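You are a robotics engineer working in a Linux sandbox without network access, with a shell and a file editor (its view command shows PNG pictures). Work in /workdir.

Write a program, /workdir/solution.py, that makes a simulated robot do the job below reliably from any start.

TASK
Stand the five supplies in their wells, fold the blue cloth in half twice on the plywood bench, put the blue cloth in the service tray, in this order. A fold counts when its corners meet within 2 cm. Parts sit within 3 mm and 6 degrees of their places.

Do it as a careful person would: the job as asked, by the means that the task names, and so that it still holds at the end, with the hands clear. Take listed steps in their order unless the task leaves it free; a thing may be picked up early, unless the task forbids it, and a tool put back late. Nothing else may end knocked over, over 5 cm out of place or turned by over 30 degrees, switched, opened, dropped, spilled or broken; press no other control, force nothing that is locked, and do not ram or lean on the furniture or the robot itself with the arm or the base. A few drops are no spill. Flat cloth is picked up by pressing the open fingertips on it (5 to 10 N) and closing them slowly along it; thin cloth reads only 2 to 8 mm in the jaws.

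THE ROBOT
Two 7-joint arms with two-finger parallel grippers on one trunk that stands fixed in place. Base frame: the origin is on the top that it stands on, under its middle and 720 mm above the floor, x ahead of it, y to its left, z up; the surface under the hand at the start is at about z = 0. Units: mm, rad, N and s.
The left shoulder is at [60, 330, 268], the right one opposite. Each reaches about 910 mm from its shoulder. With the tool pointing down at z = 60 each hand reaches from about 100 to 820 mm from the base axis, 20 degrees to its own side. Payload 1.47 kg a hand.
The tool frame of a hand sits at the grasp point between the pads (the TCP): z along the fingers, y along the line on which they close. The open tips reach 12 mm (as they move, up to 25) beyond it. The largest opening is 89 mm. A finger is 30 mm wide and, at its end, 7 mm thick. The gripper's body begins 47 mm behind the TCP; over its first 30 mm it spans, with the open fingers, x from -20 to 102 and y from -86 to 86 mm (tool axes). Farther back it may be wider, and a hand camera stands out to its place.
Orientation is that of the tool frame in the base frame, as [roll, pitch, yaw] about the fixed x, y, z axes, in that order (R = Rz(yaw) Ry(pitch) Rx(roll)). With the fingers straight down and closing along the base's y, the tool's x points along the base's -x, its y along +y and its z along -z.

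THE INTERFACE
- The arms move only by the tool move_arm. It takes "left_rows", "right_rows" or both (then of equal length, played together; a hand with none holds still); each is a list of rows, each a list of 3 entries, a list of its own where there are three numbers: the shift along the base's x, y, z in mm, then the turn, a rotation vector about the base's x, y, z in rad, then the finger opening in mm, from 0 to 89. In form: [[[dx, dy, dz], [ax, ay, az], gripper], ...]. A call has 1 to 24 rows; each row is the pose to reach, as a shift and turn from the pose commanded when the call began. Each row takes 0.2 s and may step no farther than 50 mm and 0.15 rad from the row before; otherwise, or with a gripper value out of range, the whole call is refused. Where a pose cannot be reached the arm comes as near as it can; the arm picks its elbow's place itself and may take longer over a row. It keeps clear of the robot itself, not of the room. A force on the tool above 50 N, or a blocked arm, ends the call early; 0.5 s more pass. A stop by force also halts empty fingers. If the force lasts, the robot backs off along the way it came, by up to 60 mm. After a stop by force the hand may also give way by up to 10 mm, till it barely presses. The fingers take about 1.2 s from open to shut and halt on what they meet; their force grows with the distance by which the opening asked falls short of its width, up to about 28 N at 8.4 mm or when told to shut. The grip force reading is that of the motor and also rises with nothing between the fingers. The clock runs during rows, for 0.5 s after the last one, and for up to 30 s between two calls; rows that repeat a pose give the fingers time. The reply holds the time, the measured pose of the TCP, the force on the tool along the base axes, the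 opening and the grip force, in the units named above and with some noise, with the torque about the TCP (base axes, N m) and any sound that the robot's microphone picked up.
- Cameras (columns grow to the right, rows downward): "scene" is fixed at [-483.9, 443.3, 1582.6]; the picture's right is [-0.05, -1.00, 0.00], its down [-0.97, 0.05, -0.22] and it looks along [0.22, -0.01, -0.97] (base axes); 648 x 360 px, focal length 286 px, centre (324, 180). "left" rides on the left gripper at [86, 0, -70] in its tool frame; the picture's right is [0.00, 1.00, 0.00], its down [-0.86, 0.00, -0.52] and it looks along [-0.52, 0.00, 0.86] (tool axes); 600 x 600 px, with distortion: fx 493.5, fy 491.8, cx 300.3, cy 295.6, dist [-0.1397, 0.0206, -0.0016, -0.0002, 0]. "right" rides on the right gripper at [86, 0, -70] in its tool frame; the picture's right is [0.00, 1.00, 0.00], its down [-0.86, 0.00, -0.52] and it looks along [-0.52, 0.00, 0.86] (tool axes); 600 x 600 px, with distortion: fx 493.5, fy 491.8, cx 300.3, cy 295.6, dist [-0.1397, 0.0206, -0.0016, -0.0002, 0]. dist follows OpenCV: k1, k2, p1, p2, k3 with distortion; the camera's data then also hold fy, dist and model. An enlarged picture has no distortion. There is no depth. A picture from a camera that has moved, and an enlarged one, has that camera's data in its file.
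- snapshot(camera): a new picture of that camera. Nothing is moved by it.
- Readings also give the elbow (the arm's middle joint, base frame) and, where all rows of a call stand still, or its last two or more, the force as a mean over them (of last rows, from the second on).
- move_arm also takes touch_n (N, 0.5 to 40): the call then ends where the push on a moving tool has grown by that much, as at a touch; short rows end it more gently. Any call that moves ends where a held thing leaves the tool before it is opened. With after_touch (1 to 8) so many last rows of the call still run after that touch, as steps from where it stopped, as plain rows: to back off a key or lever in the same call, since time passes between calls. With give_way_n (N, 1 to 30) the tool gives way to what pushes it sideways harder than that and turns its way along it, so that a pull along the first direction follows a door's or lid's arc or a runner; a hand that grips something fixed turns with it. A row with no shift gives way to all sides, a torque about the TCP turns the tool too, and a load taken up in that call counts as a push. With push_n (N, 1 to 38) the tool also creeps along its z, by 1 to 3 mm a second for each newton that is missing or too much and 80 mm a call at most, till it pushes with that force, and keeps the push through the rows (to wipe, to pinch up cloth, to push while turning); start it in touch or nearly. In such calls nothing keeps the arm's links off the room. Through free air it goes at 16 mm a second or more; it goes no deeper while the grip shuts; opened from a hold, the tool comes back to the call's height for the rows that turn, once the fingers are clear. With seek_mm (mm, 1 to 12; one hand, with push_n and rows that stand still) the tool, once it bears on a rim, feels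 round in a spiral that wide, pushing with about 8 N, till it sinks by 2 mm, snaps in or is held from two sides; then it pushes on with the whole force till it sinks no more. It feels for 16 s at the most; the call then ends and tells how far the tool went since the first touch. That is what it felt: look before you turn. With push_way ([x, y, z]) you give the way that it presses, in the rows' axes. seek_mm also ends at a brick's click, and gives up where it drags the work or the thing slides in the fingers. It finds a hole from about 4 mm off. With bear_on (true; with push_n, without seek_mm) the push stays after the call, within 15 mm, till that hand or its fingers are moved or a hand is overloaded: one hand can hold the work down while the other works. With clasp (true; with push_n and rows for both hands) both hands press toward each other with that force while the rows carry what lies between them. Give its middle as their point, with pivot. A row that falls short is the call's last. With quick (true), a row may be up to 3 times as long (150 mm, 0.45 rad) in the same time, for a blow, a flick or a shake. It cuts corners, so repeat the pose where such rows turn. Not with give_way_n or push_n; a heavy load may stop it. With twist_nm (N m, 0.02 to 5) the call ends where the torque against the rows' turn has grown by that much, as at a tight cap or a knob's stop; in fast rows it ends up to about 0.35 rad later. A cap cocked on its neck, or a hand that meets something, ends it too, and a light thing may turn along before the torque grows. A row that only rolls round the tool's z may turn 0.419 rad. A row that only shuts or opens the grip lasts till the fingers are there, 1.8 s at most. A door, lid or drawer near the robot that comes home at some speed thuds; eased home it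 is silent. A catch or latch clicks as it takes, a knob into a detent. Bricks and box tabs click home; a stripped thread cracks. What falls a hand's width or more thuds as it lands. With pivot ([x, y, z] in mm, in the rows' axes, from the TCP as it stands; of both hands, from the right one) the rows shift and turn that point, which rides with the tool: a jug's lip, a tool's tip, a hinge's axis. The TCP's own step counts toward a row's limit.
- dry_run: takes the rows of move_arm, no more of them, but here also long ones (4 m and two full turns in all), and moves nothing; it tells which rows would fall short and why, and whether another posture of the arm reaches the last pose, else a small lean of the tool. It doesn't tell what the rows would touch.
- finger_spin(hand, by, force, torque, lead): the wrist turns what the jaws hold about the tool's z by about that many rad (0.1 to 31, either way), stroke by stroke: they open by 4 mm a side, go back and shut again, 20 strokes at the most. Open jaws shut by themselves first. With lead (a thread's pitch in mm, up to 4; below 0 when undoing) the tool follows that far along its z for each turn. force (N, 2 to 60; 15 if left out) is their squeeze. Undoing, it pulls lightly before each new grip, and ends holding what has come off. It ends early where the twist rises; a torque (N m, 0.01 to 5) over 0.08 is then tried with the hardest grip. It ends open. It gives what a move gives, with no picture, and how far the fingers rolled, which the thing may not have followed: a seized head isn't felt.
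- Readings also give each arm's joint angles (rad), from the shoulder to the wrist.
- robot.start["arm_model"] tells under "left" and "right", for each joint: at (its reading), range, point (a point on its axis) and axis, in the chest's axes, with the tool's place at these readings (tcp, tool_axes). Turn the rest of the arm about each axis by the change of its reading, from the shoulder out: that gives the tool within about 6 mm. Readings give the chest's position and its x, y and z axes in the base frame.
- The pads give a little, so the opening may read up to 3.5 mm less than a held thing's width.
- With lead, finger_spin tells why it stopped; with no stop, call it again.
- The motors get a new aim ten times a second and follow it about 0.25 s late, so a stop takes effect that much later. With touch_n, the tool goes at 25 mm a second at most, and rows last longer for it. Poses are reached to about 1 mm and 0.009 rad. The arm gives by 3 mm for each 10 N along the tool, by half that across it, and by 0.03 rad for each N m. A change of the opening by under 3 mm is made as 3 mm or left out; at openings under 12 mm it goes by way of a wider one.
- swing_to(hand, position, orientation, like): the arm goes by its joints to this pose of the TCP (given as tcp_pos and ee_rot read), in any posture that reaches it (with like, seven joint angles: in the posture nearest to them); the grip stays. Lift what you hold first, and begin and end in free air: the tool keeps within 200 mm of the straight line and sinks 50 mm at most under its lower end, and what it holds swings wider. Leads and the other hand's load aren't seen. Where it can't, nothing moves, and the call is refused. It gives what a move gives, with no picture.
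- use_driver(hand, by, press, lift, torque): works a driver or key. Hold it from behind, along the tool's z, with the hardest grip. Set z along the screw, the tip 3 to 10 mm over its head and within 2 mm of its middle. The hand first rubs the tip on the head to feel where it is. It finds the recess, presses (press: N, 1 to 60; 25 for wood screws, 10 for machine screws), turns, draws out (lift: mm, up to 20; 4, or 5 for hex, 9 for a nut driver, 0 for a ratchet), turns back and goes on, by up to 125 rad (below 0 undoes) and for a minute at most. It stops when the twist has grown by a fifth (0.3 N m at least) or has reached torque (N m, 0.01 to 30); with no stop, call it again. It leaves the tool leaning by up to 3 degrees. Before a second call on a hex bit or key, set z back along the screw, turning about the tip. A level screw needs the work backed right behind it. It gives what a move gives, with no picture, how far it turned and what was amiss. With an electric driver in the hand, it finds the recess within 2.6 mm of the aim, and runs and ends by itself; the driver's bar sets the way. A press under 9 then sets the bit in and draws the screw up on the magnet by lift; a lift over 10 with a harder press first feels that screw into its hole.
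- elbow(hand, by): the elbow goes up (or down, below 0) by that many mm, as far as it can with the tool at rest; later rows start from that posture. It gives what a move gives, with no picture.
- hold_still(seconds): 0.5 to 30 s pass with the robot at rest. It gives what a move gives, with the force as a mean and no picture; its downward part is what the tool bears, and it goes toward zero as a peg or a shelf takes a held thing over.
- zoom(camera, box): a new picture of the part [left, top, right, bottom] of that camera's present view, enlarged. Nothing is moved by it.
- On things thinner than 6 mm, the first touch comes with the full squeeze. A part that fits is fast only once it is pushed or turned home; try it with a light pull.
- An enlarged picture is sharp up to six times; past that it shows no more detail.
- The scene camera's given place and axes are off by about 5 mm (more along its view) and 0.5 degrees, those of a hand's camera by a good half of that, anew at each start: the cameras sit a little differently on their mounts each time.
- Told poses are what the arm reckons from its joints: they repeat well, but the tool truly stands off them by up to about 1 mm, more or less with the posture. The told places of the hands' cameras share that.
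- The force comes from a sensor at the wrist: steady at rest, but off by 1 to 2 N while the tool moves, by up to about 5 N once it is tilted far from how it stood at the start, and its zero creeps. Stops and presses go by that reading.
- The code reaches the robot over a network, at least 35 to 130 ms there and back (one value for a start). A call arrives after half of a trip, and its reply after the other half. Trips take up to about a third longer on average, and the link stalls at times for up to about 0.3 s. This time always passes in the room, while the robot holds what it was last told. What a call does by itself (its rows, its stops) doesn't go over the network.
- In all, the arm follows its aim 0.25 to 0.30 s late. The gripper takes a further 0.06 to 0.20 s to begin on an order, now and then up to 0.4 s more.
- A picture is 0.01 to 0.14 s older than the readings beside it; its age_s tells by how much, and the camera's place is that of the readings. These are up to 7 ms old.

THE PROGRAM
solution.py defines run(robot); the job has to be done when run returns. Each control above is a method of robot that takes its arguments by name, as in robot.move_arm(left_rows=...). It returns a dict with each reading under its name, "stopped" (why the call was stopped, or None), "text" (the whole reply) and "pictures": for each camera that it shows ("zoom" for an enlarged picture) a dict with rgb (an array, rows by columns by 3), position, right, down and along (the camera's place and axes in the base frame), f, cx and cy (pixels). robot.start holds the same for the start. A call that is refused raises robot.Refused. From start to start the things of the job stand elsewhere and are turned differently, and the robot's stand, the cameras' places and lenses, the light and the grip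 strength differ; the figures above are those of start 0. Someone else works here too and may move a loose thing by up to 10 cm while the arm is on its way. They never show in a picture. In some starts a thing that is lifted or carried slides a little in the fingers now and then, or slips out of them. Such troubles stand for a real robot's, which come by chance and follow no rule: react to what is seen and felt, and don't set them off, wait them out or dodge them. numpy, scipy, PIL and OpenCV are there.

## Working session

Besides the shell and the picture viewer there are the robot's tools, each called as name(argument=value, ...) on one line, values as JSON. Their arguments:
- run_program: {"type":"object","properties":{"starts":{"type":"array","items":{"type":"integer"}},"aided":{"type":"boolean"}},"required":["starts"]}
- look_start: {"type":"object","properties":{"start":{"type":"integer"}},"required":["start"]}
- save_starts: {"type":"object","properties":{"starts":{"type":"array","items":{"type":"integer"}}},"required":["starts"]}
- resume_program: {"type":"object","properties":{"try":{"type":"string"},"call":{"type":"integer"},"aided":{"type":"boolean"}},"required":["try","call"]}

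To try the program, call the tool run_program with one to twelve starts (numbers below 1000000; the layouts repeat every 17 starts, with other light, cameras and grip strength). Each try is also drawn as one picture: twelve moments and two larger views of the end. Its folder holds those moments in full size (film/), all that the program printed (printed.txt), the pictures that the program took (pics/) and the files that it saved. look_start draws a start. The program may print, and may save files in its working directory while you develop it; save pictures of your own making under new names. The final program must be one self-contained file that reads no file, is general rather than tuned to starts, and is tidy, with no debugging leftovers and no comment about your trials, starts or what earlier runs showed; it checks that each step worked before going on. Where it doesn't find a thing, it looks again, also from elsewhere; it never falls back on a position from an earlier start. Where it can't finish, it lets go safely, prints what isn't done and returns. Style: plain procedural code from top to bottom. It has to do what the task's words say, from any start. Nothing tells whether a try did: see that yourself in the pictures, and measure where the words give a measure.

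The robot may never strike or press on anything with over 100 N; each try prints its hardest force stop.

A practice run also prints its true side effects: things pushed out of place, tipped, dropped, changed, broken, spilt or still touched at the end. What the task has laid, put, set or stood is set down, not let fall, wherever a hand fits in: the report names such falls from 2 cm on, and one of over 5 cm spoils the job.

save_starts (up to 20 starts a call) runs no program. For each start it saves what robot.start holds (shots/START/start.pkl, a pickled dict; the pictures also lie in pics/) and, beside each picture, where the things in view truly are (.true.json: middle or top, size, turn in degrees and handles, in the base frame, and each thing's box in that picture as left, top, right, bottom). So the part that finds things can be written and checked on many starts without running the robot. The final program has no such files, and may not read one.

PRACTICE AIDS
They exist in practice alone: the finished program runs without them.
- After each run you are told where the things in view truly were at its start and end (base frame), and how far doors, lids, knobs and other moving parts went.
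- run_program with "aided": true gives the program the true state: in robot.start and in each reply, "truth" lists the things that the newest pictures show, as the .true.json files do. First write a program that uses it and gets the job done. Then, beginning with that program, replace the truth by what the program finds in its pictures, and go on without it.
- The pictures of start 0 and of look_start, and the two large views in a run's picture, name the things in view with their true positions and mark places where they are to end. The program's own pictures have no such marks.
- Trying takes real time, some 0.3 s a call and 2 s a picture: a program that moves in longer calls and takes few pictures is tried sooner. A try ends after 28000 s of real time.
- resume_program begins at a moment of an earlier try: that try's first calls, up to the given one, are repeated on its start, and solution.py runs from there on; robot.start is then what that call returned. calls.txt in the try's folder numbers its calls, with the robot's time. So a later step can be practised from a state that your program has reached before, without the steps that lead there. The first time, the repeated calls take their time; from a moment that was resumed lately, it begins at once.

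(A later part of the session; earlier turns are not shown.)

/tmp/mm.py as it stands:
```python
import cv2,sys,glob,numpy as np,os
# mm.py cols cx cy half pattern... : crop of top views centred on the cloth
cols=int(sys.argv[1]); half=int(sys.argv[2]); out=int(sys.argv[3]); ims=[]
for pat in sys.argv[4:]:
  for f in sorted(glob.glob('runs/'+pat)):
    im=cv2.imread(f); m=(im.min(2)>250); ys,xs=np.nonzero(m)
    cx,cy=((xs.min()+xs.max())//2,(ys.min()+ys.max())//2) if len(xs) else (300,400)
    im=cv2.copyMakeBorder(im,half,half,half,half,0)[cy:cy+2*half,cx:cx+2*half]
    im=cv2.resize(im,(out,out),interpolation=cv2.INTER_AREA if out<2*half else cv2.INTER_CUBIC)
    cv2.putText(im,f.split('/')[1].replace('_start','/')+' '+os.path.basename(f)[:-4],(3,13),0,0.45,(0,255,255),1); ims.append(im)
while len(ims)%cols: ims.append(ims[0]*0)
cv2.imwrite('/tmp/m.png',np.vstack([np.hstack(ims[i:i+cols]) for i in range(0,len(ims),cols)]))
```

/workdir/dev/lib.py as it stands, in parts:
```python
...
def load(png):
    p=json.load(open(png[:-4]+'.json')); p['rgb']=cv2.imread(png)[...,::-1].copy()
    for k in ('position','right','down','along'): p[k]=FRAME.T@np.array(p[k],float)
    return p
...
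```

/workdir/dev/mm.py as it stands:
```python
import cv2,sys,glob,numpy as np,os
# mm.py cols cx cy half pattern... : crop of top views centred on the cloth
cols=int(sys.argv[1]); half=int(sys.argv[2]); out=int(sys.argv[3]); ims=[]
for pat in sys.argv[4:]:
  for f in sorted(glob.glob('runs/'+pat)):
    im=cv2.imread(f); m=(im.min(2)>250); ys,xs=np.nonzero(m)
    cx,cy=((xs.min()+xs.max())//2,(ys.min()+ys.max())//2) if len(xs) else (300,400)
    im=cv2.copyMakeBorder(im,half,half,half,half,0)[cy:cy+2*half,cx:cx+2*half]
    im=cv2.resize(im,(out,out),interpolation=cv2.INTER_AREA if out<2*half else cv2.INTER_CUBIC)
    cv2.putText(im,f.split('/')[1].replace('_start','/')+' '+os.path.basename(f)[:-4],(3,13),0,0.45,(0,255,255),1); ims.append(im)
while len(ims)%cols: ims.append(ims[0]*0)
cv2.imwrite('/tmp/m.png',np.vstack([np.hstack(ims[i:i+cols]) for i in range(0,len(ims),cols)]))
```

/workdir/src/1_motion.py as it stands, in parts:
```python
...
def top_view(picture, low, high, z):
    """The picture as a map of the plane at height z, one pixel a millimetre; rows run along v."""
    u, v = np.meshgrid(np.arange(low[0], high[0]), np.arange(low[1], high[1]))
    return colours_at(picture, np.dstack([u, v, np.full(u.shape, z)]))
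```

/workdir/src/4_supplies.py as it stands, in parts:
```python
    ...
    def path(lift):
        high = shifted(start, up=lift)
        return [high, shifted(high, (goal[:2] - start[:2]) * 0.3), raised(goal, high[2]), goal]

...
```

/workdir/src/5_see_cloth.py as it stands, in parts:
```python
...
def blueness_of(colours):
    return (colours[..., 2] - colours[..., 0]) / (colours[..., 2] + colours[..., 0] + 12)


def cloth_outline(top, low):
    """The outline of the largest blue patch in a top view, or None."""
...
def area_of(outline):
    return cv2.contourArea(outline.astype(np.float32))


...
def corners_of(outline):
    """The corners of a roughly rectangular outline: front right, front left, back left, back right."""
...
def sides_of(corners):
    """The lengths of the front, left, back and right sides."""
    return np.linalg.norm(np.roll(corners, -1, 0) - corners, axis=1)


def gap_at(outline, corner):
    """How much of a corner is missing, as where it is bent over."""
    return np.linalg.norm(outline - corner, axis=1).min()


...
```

View /tmp/m.png

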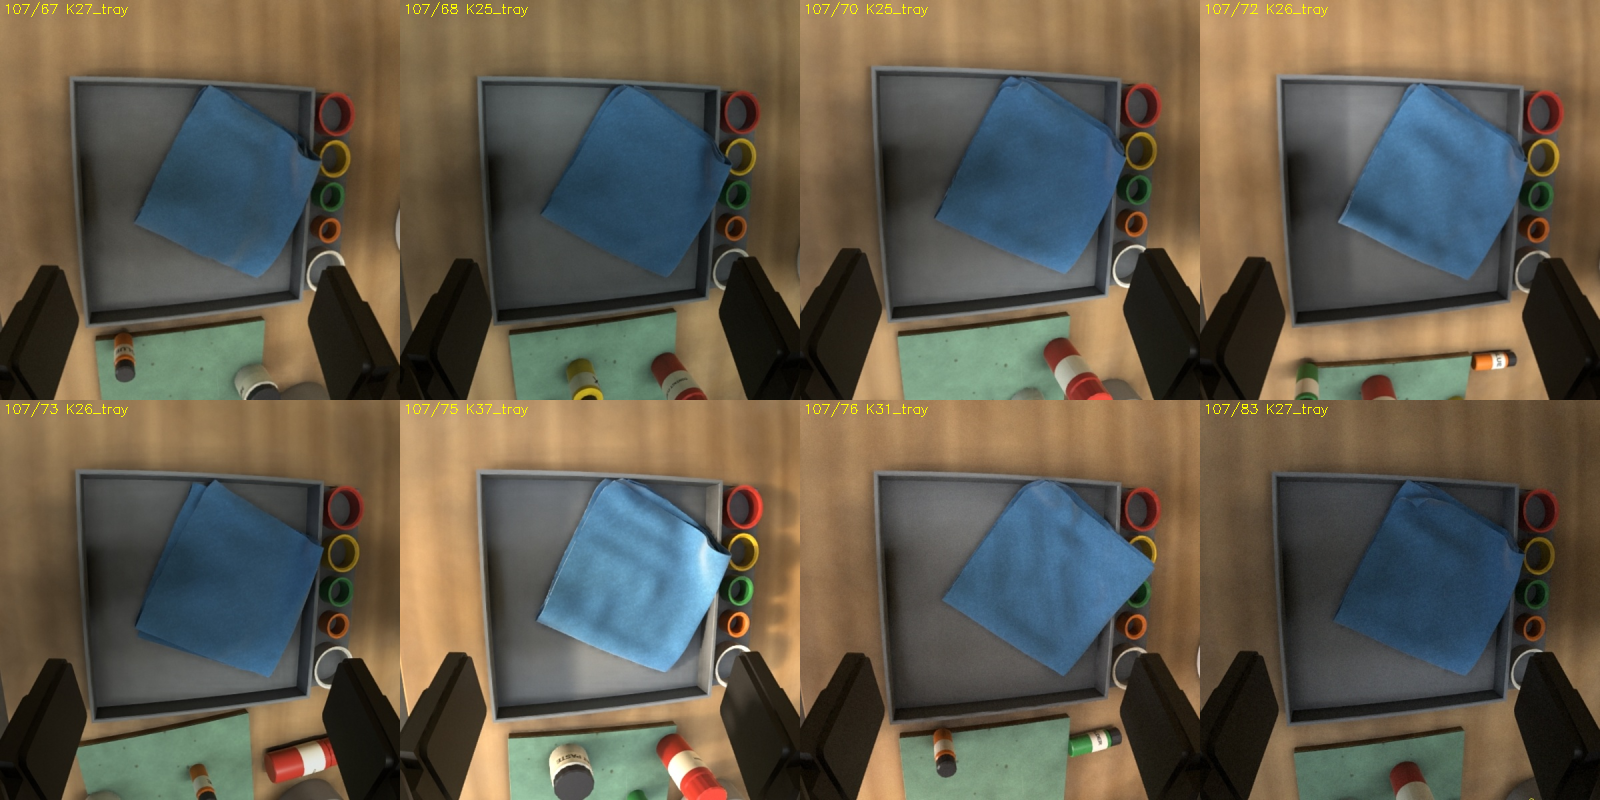

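```bash
cd /workdir; cat > dev/crop.py <<'E'
import cv2,sys,glob,numpy as np,os,pickle
# crop.py cols size x0 y0 w pattern...
cols,out,x0,y0,w=map(int,sys.argv[1:6]); ims=[]
for pat in sys.argv[6:]:
  for f in sorted(glob.glob('runs/'+pat)):
    im=cv2.imread(f) if not f.endswith('pkl') else np.ascontiguousarray(pickle.load(open(f,'rb'))['picture']['rgb'][...,::-1])
    im=cv2.resize(im[y0:y0+w,x0:x0+w],(out,out),interpolation=cv2.INTER_AREA if out<w else cv2.INTER_CUBIC)
    im=np.clip(im.astype(float)*min(2,150/np.percentile(im[...,0],80)),0,255).astype(np.uint8)
    cv2.putText(im,f.split('/')[1].replace('_start','/')+' '+os.path.basename(f)[:-4],(3,13),0,0.45,(0,255,255),1); ims.append(im)
while len(ims)%cols: ims.append(ims[0]*0)
cv2.imwrite('/tmp/m.png',np.vstack([np.hstack(ims[i:i+cols]) for i in range(0,len(ims),cols)]))
E
python3 dev/crop.py 4 400 100 100 400 '107_*/K*near.pkl'; cp /tmp/m.png /tmp/m1.png; python3 dev/mm.py 3 190 520 '107_*/K*strip.png'
```

```text
(no output)
```

View /tmp/m1.png

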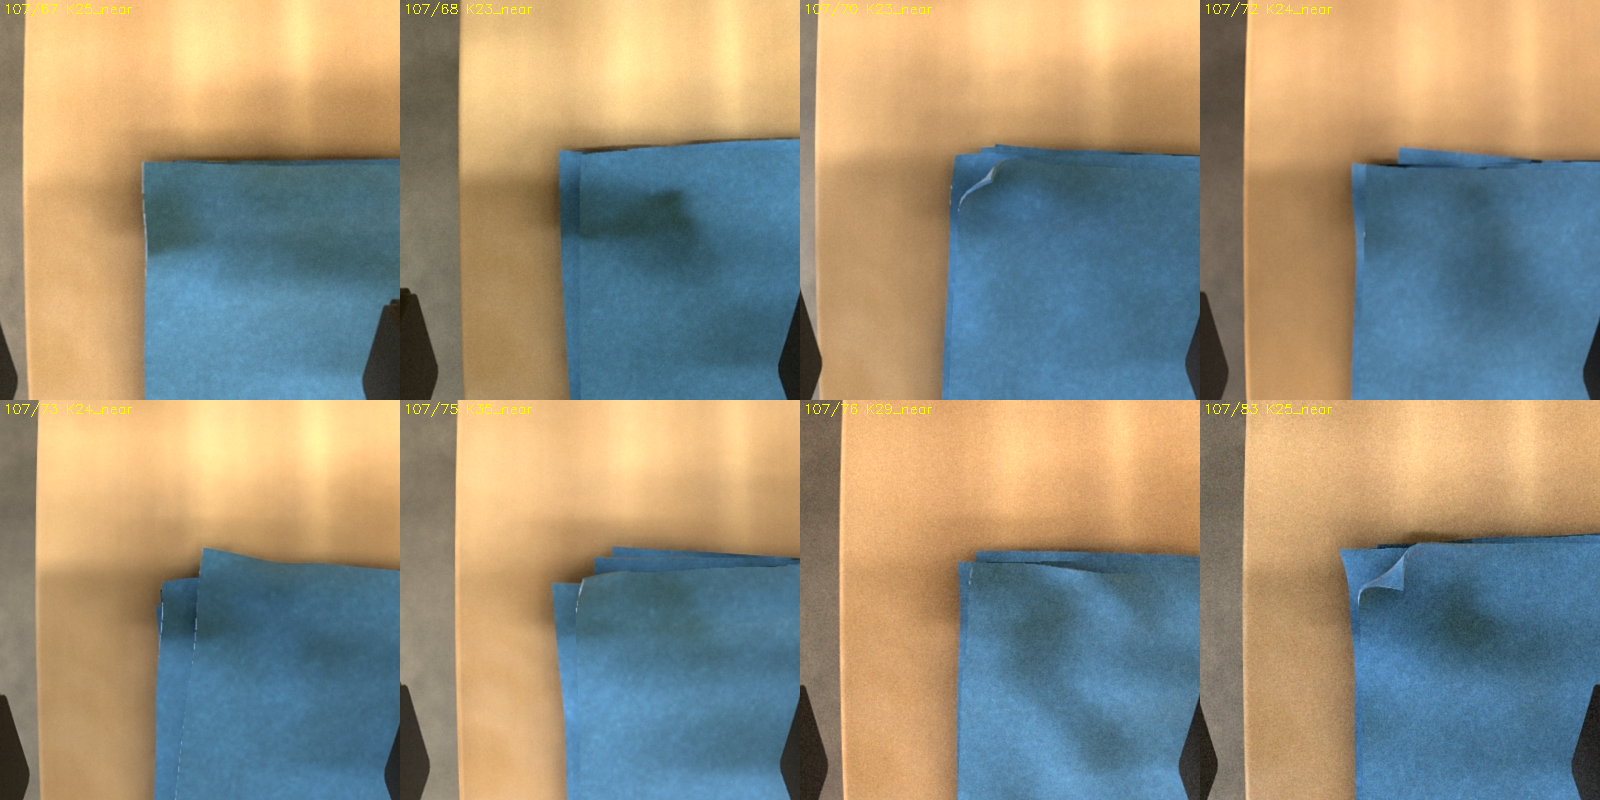

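View /tmp/m.png

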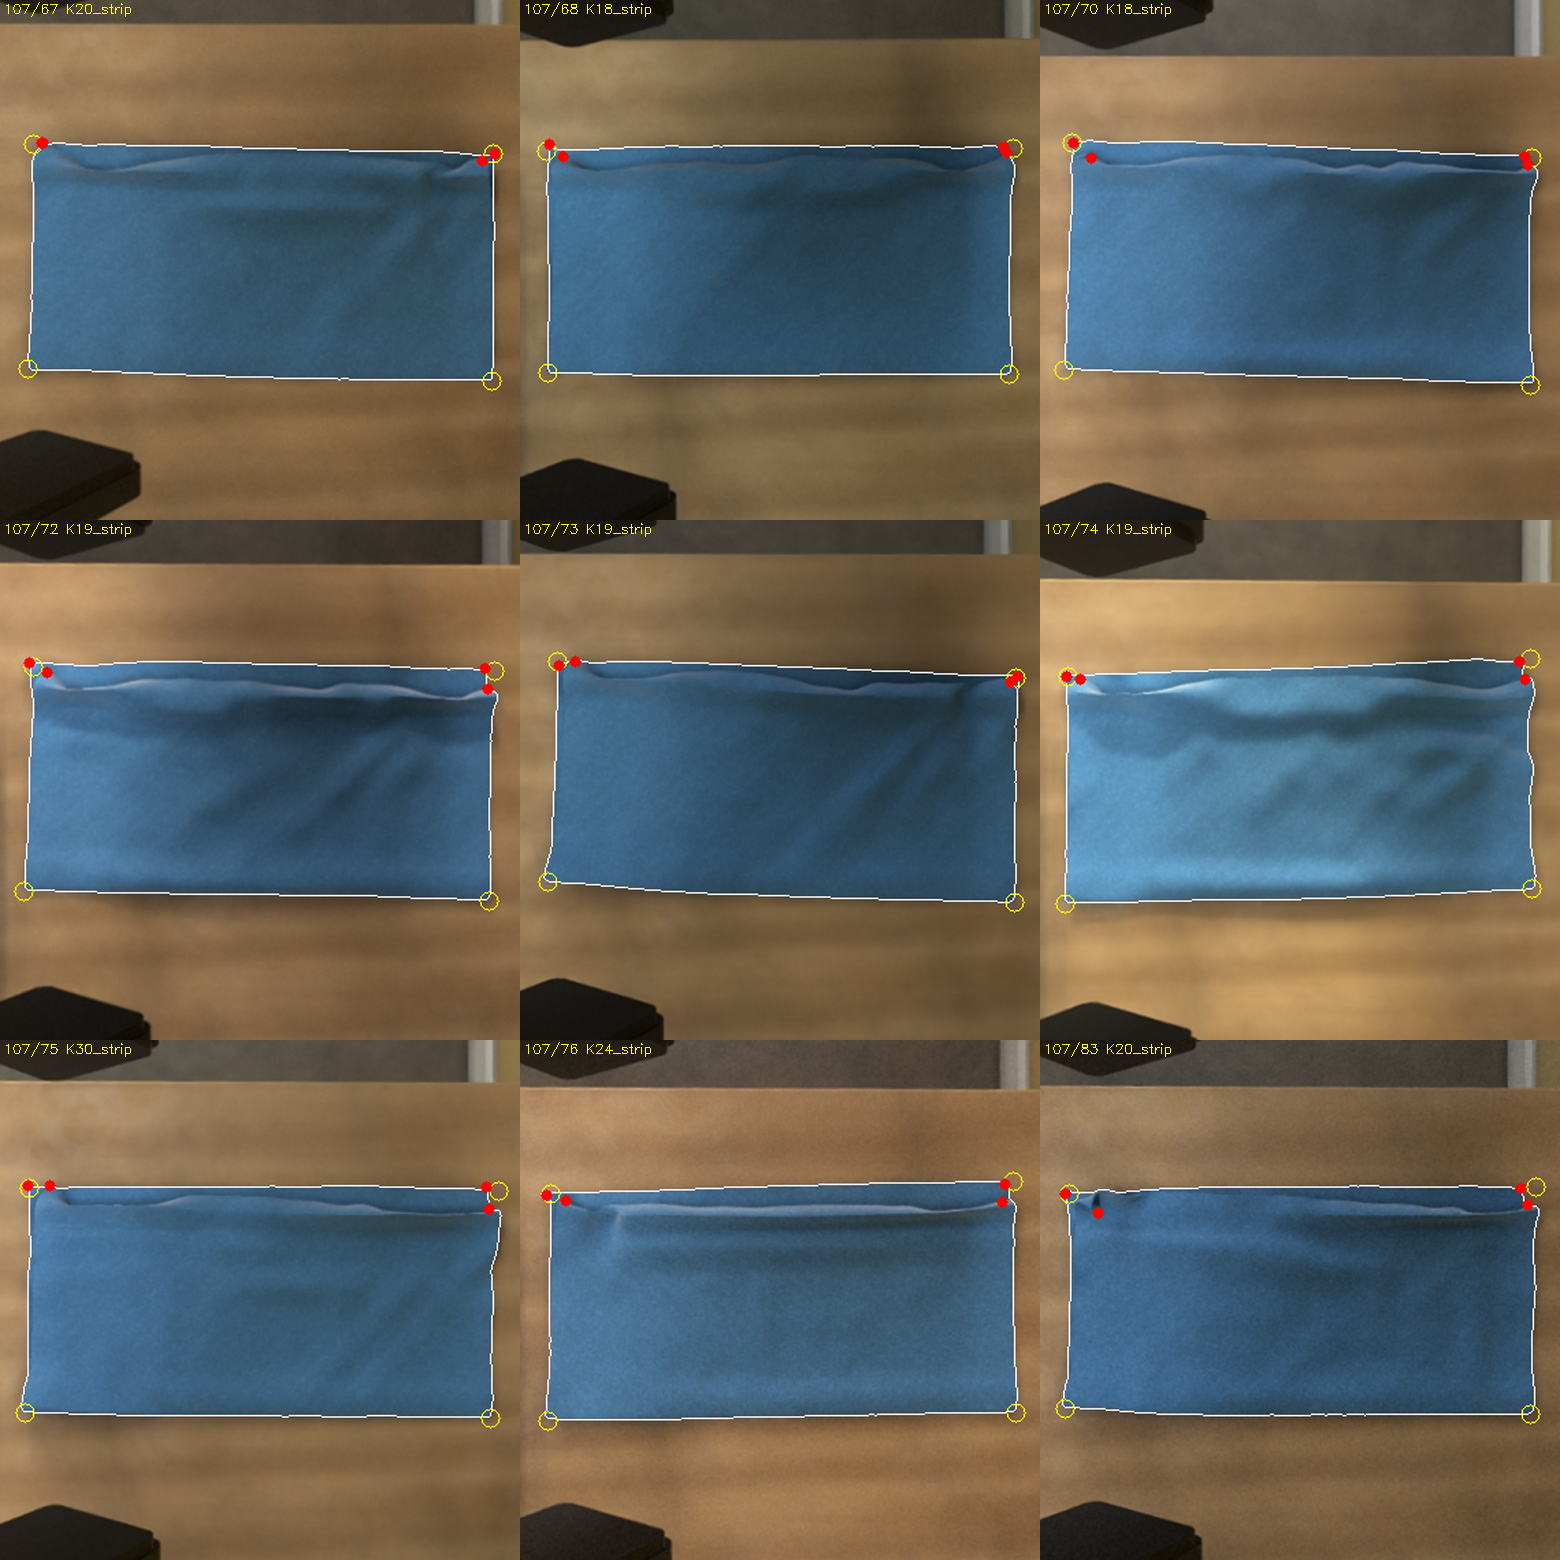

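```bash
cd /workdir; grep -n -B12 -A8 "force on the" runs/107_start69/log.txt | cut -c1-260; cat runs/107_start69/printed.txt | tail -20 | cut -c1-300; python3 dev/mm.py 5 260 320 '107_start69/K*bench.png' '107_start69/K*wide.png'
```

```text
144-   note spread? 290 0.07 0.68 0.99 -0.02 -0.05 3 1
145-   note spread? 290 0.07 0.68 0.99 -0.02 -0.05 3 1
146- 250.8 swing r [757.  282.2 144.2] l[-0.2 -0. ] y184 F[-0.1 -0.1 -0.2] w88.7 T[  7. -21.   0.] q[-0.0, 0.8, -0.0, 1.1, 0.0, 1.2, 0.7]
147- 252.2  r [756.9 282.  145.3] l[0.3 0.2] y184 F[-0.1 -0.  -0.6] w32.8 T[-14. -14. -10.] q[-0.0, 0.8, -0.0, 1.1, 0.0, 1.2, 0.7]
148- 254.7 swing l [559.1 269.3 143.4] l[19.9  1.4] y184 F[ 0.3 -0.1 -0.2] w38.0 T[-7. 49. 20.] q[0.8, 0.8, -0.0, 1.2, -0.0, 0.8, 0.1]
149- 256.1  l [558.4 268.2 145.4] l[19.9  1.3] y184 F[ 0.1  0.2 -0.1] w32.8 T[-42.  -0.   0.] q[0.8, 0.8, -0.0, 1.2, -0.0, 0.8, 0.1]
150- 257.9  l [580.2 270.8  34.6] l[20.2  0.4] y184 F[ 0.3  0.4 -0.1] w32.8 T[-78.  49. -10.] q[0.8, 1.1, 0.0, 1.0, -0.0, 0.7, 0.1]
151- 257.9  r [756.5 282.8  30.1] l[-0.1 -1.3] y184 F[-0.4 -0.  -0.5] w32.8 T[ -7. -64. -10.] q[0.0, 1.0, -0.0, 1.2, 0.0, 1.0, 0.7]
152- 260.3  l [581.6 270.3  29.2] l[20.6  0.1] y184 F[-1.4 -0.1  7.6] w33.1 T[-134.  191.  -10.] q[0.8, 1.1, 0.0, 1.0, -0.0, 0.6, 0.1]
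153- 260.3  r [757.7 284.1  25.8] l[ 0.2 -1.3] y184 F[-1.3 -0.2  6.9] w33.1 T[-177.   -7.  -30.] q[0.0, 1.0, -0.0, 1.1, 0.0, 1.0, 0.7]
154- 262.4  l [583.2 258.7  30.1] l[20.7  0.1] y184 F[0.5 0.6 1.5] w2.9 T[-78.  49. -10.] q[0.8, 1.1, 0.0, 1.0, -0.0, 0.6, 0.1]
155- 262.4  r [759.4 272.9  26.2] l[ 0.1 -1.3] y184 F[-0.8 -0.3  1.1] w3.2 T[-14. -28. -10.] q[0.0, 0.9, -0.0, 1.2, 0.0, 1.0, 0.7]
156:    >> stopped in row 9 (right hand): the force on the tool passed its limit at 50 N (the readings are from after the stop); the commanded pose is now the measured one
157- 264.3  l [583.8 247.2  63.6] l[20.7  0.1] y184 F[0.8 0.3 0. ] w2.9 T[-42.  42. -10.] q[0.8, 1.1, 0.0, 1.0, -0.0, 0.7, 0.1]
158- 264.3  r [760.1 260.9  60.1] l[ 0.1 -1.3] y184 F[-0.9  0.1 -0.4] w3.2 T[-21. -49. -10.] q[-0.0, 0.9, -0.0, 1.3, 0.0, 1.0, 0.7]
159-   note bare left 0.0 2.9
160-   CLOTH bare 264 [[590, 86, 15], [565, 282, 4], [791, 287, 34], [832, 100, 3]] [198, 228, 194, 243, 285, 324] 0.61 46.0
161-   note bare right 0.12 3.2
162-   CLOTH bare 264 [[590, 86, 15], [565, 282, 4], [791, 287, 34], [832, 100, 3]] [198, 228, 194, 243, 285, 324] 0.61 46.0
163- 267.0  l [575.7 269.7 364.3] l[37.  -0.1] y180 F[ 2.1  0.4 -0.2] w2.9 T[-57.  28. -20.] q[0.8, 0.6, 0.0, 1.1, -0.0, 0.8, 0.0]
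164- 267.0  r [757.6 265.6 361.5] l[10.2  9.8] y179 F[-1.3 -0.1 -0.2] w3.2 T[ 7. 92. 10.] q[-0.0, 0.5, -0.0, 1.0, 0.0, 1.3, 0.8]
late
```

View /tmp/m.png

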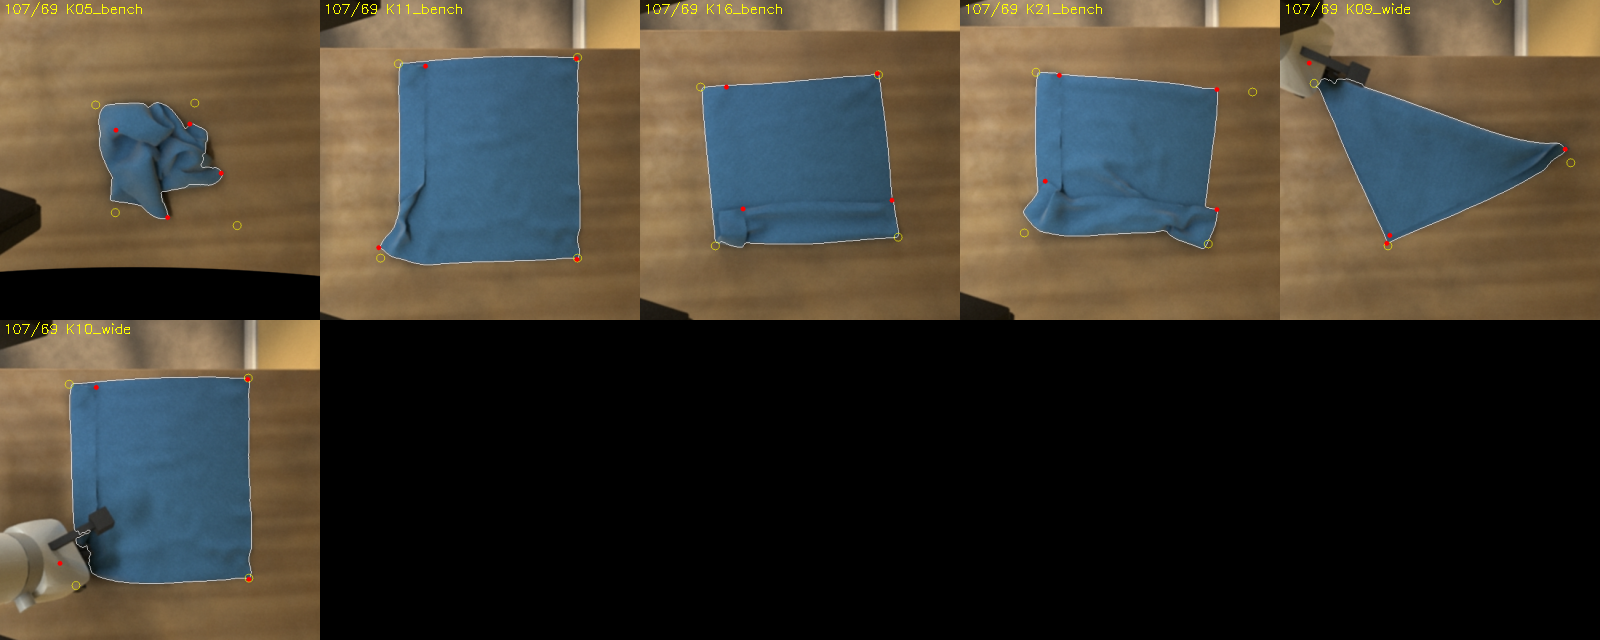

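```bash
cd /workdir; for s in 67 68 70 72 73 74 75 76 83; do echo "== $s"; grep -E "note ahead|CLOTH (land55|land20|placed|strip)|note CAN" runs/107_start$s/log.txt | tail -9 | cut -c1-130; done; grep -h "note CAN" runs/107_*/log.txt | sort | uniq -c | sort -k5 | head -20
```

```text
== 67
   note ahead left [506. 265.] [503.3 271.2] 6.3
   note ahead right [835. 266.] [833.8 267.2] 1.2
   CLOTH land55 180 [[826, 181, 69], [507, 204, 63], [508, 267, 1], [837, 267, 1]] [320, 88, 329, 110, 337, 341] 0.5 77.0
   CLOTH land20 182 [[827, 218, 39], [508, 241, 33], [508, 267, 1], [837, 267, 1]] [320, 41, 330, 63, 326, 331] 0.5 48.0
   CLOTH placed 184 [[829, 250, 18], [514, 278, 6], [509, 281, 1], [839, 271, 1]] [316, 8, 330, 29, 322, 325] 0.51 28.0
   CLOTH strip 193 [[832, 267, 16], [511, 280, 5], [509, 280, 1], [840, 273, 1]] [321, 4, 331, 18, 323, 330] 0.51 22.0
   note CAN right (29, 'paste jar', [250.0, 86.0, 33.0])
   note CAN right (30, 'paste jar', [243.0, 84.0, 35.0])
   note CAN right (31, 'paste jar', [243.0, 83.0, 43.0])
== 68
   note ahead right [854. 281.] [857.  281.3] 2.4
   note CAN left (36, 'contact spray can', [559.0, 142.0, 137.0])
   CLOTH land55 171 [[855, 214, 61], [535, 210, 66], [522, 277, 3], [856, 276, 11]] [320, 93, 334, 79, 344, 332] 0.55 68.0
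   CLOTH land20 173 [[855, 248, 29], [535, 247, 35], [522, 277, 3], [856, 276, 11]] [320, 46, 334, 33, 335, 323] 0.52 38.0
   CLOTH placed 175 [[855, 279, 6], [536, 277, 11], [524, 289, 4], [856, 286, 7]] [319, 18, 332, 6, 331, 320] 0.51 19.0
   CLOTH strip 184 [[858, 284, 6], [534, 281, 3], [524, 289, 1], [856, 287, 7]] [324, 13, 332, 4, 334, 322] 0.51 17.0
   note CAN right (29, 'paste jar', [300.0, 85.0, 33.0])
   note CAN right (30, 'paste jar', [297.0, 84.0, 35.0])
   note CAN right (32, 'paste jar', [294.0, 82.0, 43.0])
== 70
   note ahead left [501. 287.] [495.7 290. ] 6.1
   note ahead right [822. 292.] [828.4 292.2] 4.7
   CLOTH land55 190 [[829, 216, 57], [512, 212, 73], [499, 286, 1], [824, 273, 25]] [317, 104, 327, 65, 342, 322] 0.53 73.0
   CLOTH land20 192 [[829, 252, 26], [511, 248, 41], [499, 288, 1], [824, 273, 25]] [318, 58, 327, 22, 333, 315] 0.5 41.0
   CLOTH placed 194 [[829, 281, 4], [513, 282, 20], [498, 301, 1], [828, 293, 4]] [316, 31, 330, 12, 332, 316] 0.51 20.0
   CLOTH strip 203 [[830, 288, 3], [511, 293, 15], [499, 305, 1], [829, 294, 2]] [319, 22, 330, 6, 332, 318] 0.51 17.0
   note CAN right (29, 'paste jar', [250.0, 86.0, 33.0])
   note CAN right (29, 'paste jar', [247.0, 85.0, 35.0])
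   note CAN right (31, 'paste jar', [243.0, 82.0, 43.0])
== 72
   note ahead right [857. 284.] [858.3 283.1] 0.3
   note CAN left (43, 'contact spray can', [566.0, 152.0, 127.0])
   CLOTH land55 191 [[862, 202, 57], [538, 220, 66], [529, 291, 1], [858, 284, 1]] [325, 97, 330, 100, 349, 333] 0.54 68.0
   CLOTH land20 193 [[863, 238, 26], [540, 255, 34], [529, 291, 1], [858, 284, 1]] [324, 50, 330, 53, 339, 322] 0.52 37.0
   CLOTH placed 196 [[862, 271, 3], [542, 287, 10], [528, 296, 2], [858, 292, 1]] [321, 18, 330, 22, 335, 316] 0.5 16.0
   CLOTH strip 206 [[861, 277, 2], [540, 289, 5], [527, 296, 1], [859, 292, 1]] [322, 15, 332, 15, 335, 320] 0.51 18.0
   note CAN right (29, 'paste jar', [300.0, 86.0, 33.0])
   note CAN right (29, 'paste jar', [297.0, 85.0, 34.0])
   note CAN right (33, 'paste jar', [294.0, 84.0, 44.0])
== 73
   note ahead left [510. 280.] [507.9 285.4] 5.4
   note ahead right [845. 273.] [845.5 271.9] 0.5
   CLOTH land55 189 [[834, 185, 69], [518, 218, 63], [512, 279, 1], [846, 272, 1]] [319, 87, 335, 111, 342, 339] 0.54 77.0
   CLOTH land20 190 [[837, 223, 39], [520, 256, 31], [512, 279, 1], [846, 272, 1]] [318, 39, 335, 63, 332, 328] 0.51 47.0
   CLOTH placed 192 [[839, 255, 17], [526, 290, 6], [511, 288, 1], [846, 279, 1]] [315, 16, 335, 30, 329, 321] 0.5 27.0
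   CLOTH strip 202 [[841, 276, 17], [524, 291, 5], [511, 288, 1], [846, 279, 1]] [318, 14, 335, 17, 331, 323] 0.5 18.0
   note CAN right (29, 'paste jar', [249.0, 86.0, 33.0])
   note CAN right (30, 'paste jar', [244.0, 84.0, 35.0])
   note CAN right (33, 'paste jar', [244.0, 84.0, 44.0])
== 74
   note CAN left (44, 'contact spray can', [573.0, 72.0, 31.0])
   note CAN left (44, 'contact spray can', [573.0, 73.0, 46.0])
   note ahead left [521. 293.] [523.6 293.9] 0.4
   note ahead right [855. 287.] [854.8 286.8] 0.3
   note CAN left (44, 'contact spray can', [562.0, 153.0, 133.0])
   CLOTH land55 161 [[857, 214, 56], [532, 228, 63], [524, 282, 7], [856, 280, 10]] [326, 78, 332, 81, 344, 332] 0.5 67.0
   CLOTH land20 162 [[858, 248, 25], [532, 265, 33], [523, 284, 7], [856, 280, 10]] [326, 34, 332, 35, 337, 324] 0.5 38.0
   CLOTH placed 164 [[859, 278, 3], [535, 298, 8], [525, 303, 8], [856, 289, 9]] [324, 12, 332, 13, 335, 321] 0.5 17.0
   CLOTH strip 174 [[858, 297, 12], [534, 296, 4], [523, 298, 6], [854, 310, 10]] [325, 11, 331, 14, 335, 321] 0.51 18.0
== 75
   note ahead left [501. 286.] [500.4 286.5] 0.7
   note ahead right [834. 281.] [834.9 282.7] 1.9
   CLOTH land55 258 [[836, 206, 58], [515, 220, 68], [499, 286, 2], [835, 284, 1]] [321, 95, 336, 96, 350, 333] 0.54 68.0
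   CLOTH land20 260 [[836, 243, 27], [517, 257, 38], [499, 286, 2], [835, 284, 1]] [319, 49, 336, 48, 340, 321] 0.52 38.0
   CLOTH placed 262 [[834, 274, 4], [517, 289, 14], [501, 291, 1], [834, 290, 1]] [317, 21, 334, 17, 334, 318] 0.5 18.0
   CLOTH strip 272 [[837, 274, 3], [515, 291, 6], [500, 291, 2], [834, 290, 1]] [321, 16, 334, 17, 337, 319] 0.5 18.0
   note CAN right (29, 'paste jar', [250.0, 86.0, 33.0])
   note CAN right (30, 'paste jar', [244.0, 84.0, 35.0])
   note CAN right (32, 'paste jar', [243.0, 83.0, 43.0])
== 76
   note ahead left [524. 284.] [524.5 284.4] 0.6
   note ahead right [860. 292.] [862.7 290.9] 1.7
   CLOTH land55 237 [[860, 288, 1], [525, 284, 1], [549, 216, 68], [862, 216, 53]] [335, 99, 313, 90, 326, 348] 0.52 72.0
   CLOTH land20 239 [[860, 290, 2], [525, 284, 1], [548, 251, 40], [862, 248, 23]] [335, 56, 314, 47, 317, 340] 0.52 45.0
   CLOTH placed 241 [[863, 299, 1], [528, 292, 2], [545, 281, 19], [863, 278, 2]] [335, 27, 319, 21, 319, 335] 0.5 28.0
   CLOTH strip 250 [[862, 301, 1], [527, 292, 2], [540, 288, 6], [859, 288, 3]] [335, 14, 319, 13, 322, 332] 0.51 16.0
   note CAN right (29, 'paste jar', [301.0, 86.0, 33.0])
   note CAN right (31, 'paste jar', [295.0, 84.0, 36.0])
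   note CAN right (31, 'paste jar', [294.0, 82.0, 43.0])
== 83
   note ahead left [498. 340.] [501.2 337.9] 2.3
   note ahead right [830. 337.] [834.4 339.1] 4.6
   CLOTH land55 204 [[835, 264, 56], [530, 255, 64], [499, 338, 6], [831, 337, 1]] [305, 106, 332, 92, 348, 318] 0.54 77.0
   CLOTH land20 206 [[835, 299, 25], [530, 290, 33], [499, 339, 6], [831, 339, 1]] [305, 64, 332, 46, 339, 306] 0.51 46.0
   CLOTH placed 208 [[834, 330, 2], [530, 321, 14], [499, 341, 5], [831, 344, 1]] [304, 38, 332, 15, 335, 302] 0.5 25.0
   CLOTH strip 218 [[836, 332, 2], [522, 327, 17], [498, 341, 6], [831, 344, 1]] [314, 30, 333, 13, 338, 310] 0.5 21.0
   note CAN right (29, 'paste jar', [250.0, 136.0, 33.0])
   note CAN right (29, 'paste jar', [249.0, 135.0, 34.0])
   note CAN right (32, 'paste jar', [244.0, 133.0, 43.0])
      1    note CAN right (10, 'contact spray can', [586.0, 12.0, 31.0])
      1    note CAN right (10, 'contact spray can', [587.0, 13.0, 32.0])
      1    note CAN right (10, 'contact spray can', [589.0, 14.0, 27.0])
      1    note CAN right (10, 'contact spray can', [589.0, 14.0, 41.0])
      1    note CAN left (12, 'contact spray can', [589.0, 73.0, 32.0])
      1    note CAN right (19, 'contact spray can', [587.0, 53.0, 31.0])
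      1    note CAN right (20, 'contact spray can', [588.0, 53.0, 32.0])
      1    note CAN right (20, 'contact spray can', [588.0, 54.0, 29.0])
      1    note CAN right (21, 'contact spray can', [589.0, 54.0, 40.0])
      1    note CAN right (22, 'contact spray can', [587.0, 13.0, 77.0])
      1    note CAN left (22, 'contact spray can', [590.0, 73.0, 42.0])
      1    note CAN right (22, 'contact spray can', [591.0, 54.0, 26.0])
      1    note CAN left (23, 'contact spray can', [557.0, 42.0, 62.0])
      1    note CAN left (24, 'contact spray can', [558.0, 43.0, 62.0])
      1    note CAN left (25, 'contact spray can', [589.0, 90.0, 32.0])
      1    note CAN left (27, 'contact spray can', [540.0, 62.0, 29.0])
      1    note CAN left (28, 'contact spray can', [541.0, 63.0, 30.0])
      1    note CAN right (29, 'paste jar', [247.0, 85.0, 35.0])
      1    note CAN right (29, 'paste jar', [249.0, 135.0, 34.0])
      1    note CAN right (29, 'paste jar', [249.0, 86.0, 33.0])
```

```bash
cd /workdir; cat > /tmp/tr.py <<'E'
import numpy as np
def sim(path, th0, L=143):
    th=np.radians(th0); p=np.array(path[0],float)
    for q in path[1:]:
        q=np.array(q,float); n=int(np.linalg.norm(q-p)); d=(q-p)/n
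        for _ in range(n):
            th-= (d@[-np.sin(th),np.cos(th)])/L; p=p+d
        e=np.array([np.cos(th),np.sin(th)]); f=np.array([-e[1],e[0]]); c=p+e*(119-28)
        print(q, round(np.degrees(th)), [(c+x*119).round().astype(int).tolist() for x in (-e,f,e,-f)])
    print()
sim([(200,40),(-20,25),(-58,8),(-70,-30),(-66,-66)],5)
sim([(200,50),(-35,40),(-66,20),(-70,-30),(-66,-66)],3)
sim([(200,60),(-40,40),(-68,20),(-66,-66)],5)
E
python3 /tmp/tr.py
cat > /tmp/t.py <<'E'
import sys,glob,pickle
exec(open('/workdir/src/1_motion.py').read()); exec(open('/workdir/src/2_tray.py').read()); exec(open('/workdir/src/5_see_cloth.py').read())
for f in sorted(glob.glob('/workdir/runs/107_*/K*tray.pkl')):
    d=pickle.load(open(f,'rb')); c=d['tray']+[0,34]; low=np.round(c-180)
    top=top_view(d['picture'],low,low+360,8.); o=cloth_outline(top,low); k=corners_of(o)
    print(f[14:26],(k-c).round().astype(int).tolist(),sides_of(k).round(),[round(gap_at(o,x)) for x in k],round(area_of(o)), np.median(blueness_of(top[250:280,100:250])).round(2))
E
python3 /tmp/t.py
```

```text
[-20.  25.] 4 [[-48, 23], [62, 150], [189, 40], [79, -87]]
[-58.   8.] 9 [[-86, 4], [13, 140], [149, 41], [51, -95]]
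[-70. -30.] 22 [[-96, -41], [-31, 115], [124, 50], [60, -105]]
[-66. -66.] 36 [[-89, -82], [-62, 84], [104, 57], [77, -109]]

[-35.  40.] 3 [[-63, 39], [51, 163], [175, 49], [61, -75]]
[-66.  20.] 9 [[-94, 16], [5, 152], [141, 54], [43, -83]]
[-70. -30.] 28 [[-95, -43], [-45, 118], [116, 67], [66, -93]]
[-66. -66.] 40 [[-87, -84], [-74, 84], [94, 70], [80, -97]]

[-40.  40.] 5 [[-68, 38], [41, 166], [169, 58], [61, -71]]
[-68.  20.] 11 [[-95, 15], [-2, 154], [138, 61], [44, -79]]
[-66. -66.] 42 [[-87, -85], [-78, 83], [90, 74], [81, -94]]

107_start67/ [[130, -10], [-19, 67], [-100, -83], [45, -155]] [167. 170. 162. 168.] [8, 1, 9, 7] 28278 -0.04
107_start68/ [[132, -17], [-14, 67], [-100, -81], [39, -163]] [168. 171. 162. 173.] [11, 2, 4, 7] 29069 0.01
107_start70/ [[134, -10], [-20, 70], [-98, -82], [58, -155]] [173. 170. 172. 163.] [10, 2, 5, 12] 29542 -0.03
107_start72/ [[131, -12], [-19, 70], [-102, -81], [47, -157]] [171. 172. 167. 168.] [11, 1, 5, 14] 29190 0.0
107_start73/ [[129, 9], [-36, 80], [-101, -81], [56, -145]] [180. 173. 169. 170.] [12, 8, 3, 7] 29564 -0.02
107_start75/ [[137, -7], [-22, 73], [-99, -83], [42, -156]] [178. 174. 159. 177.] [15, 2, 9, 3] 30202 -0.01
107_start76/ [[138, -38], [1, 66], [-99, -73], [28, -192]] [172. 171. 174. 189.] [15, 1, 2, 11] 30846 -0.04
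107_start83/ [[131, -9], [-19, 72], [-99, -82], [55, -155]] [171. 174. 170. 165.] [10, 2, 6, 12] 29356 -0.0
```

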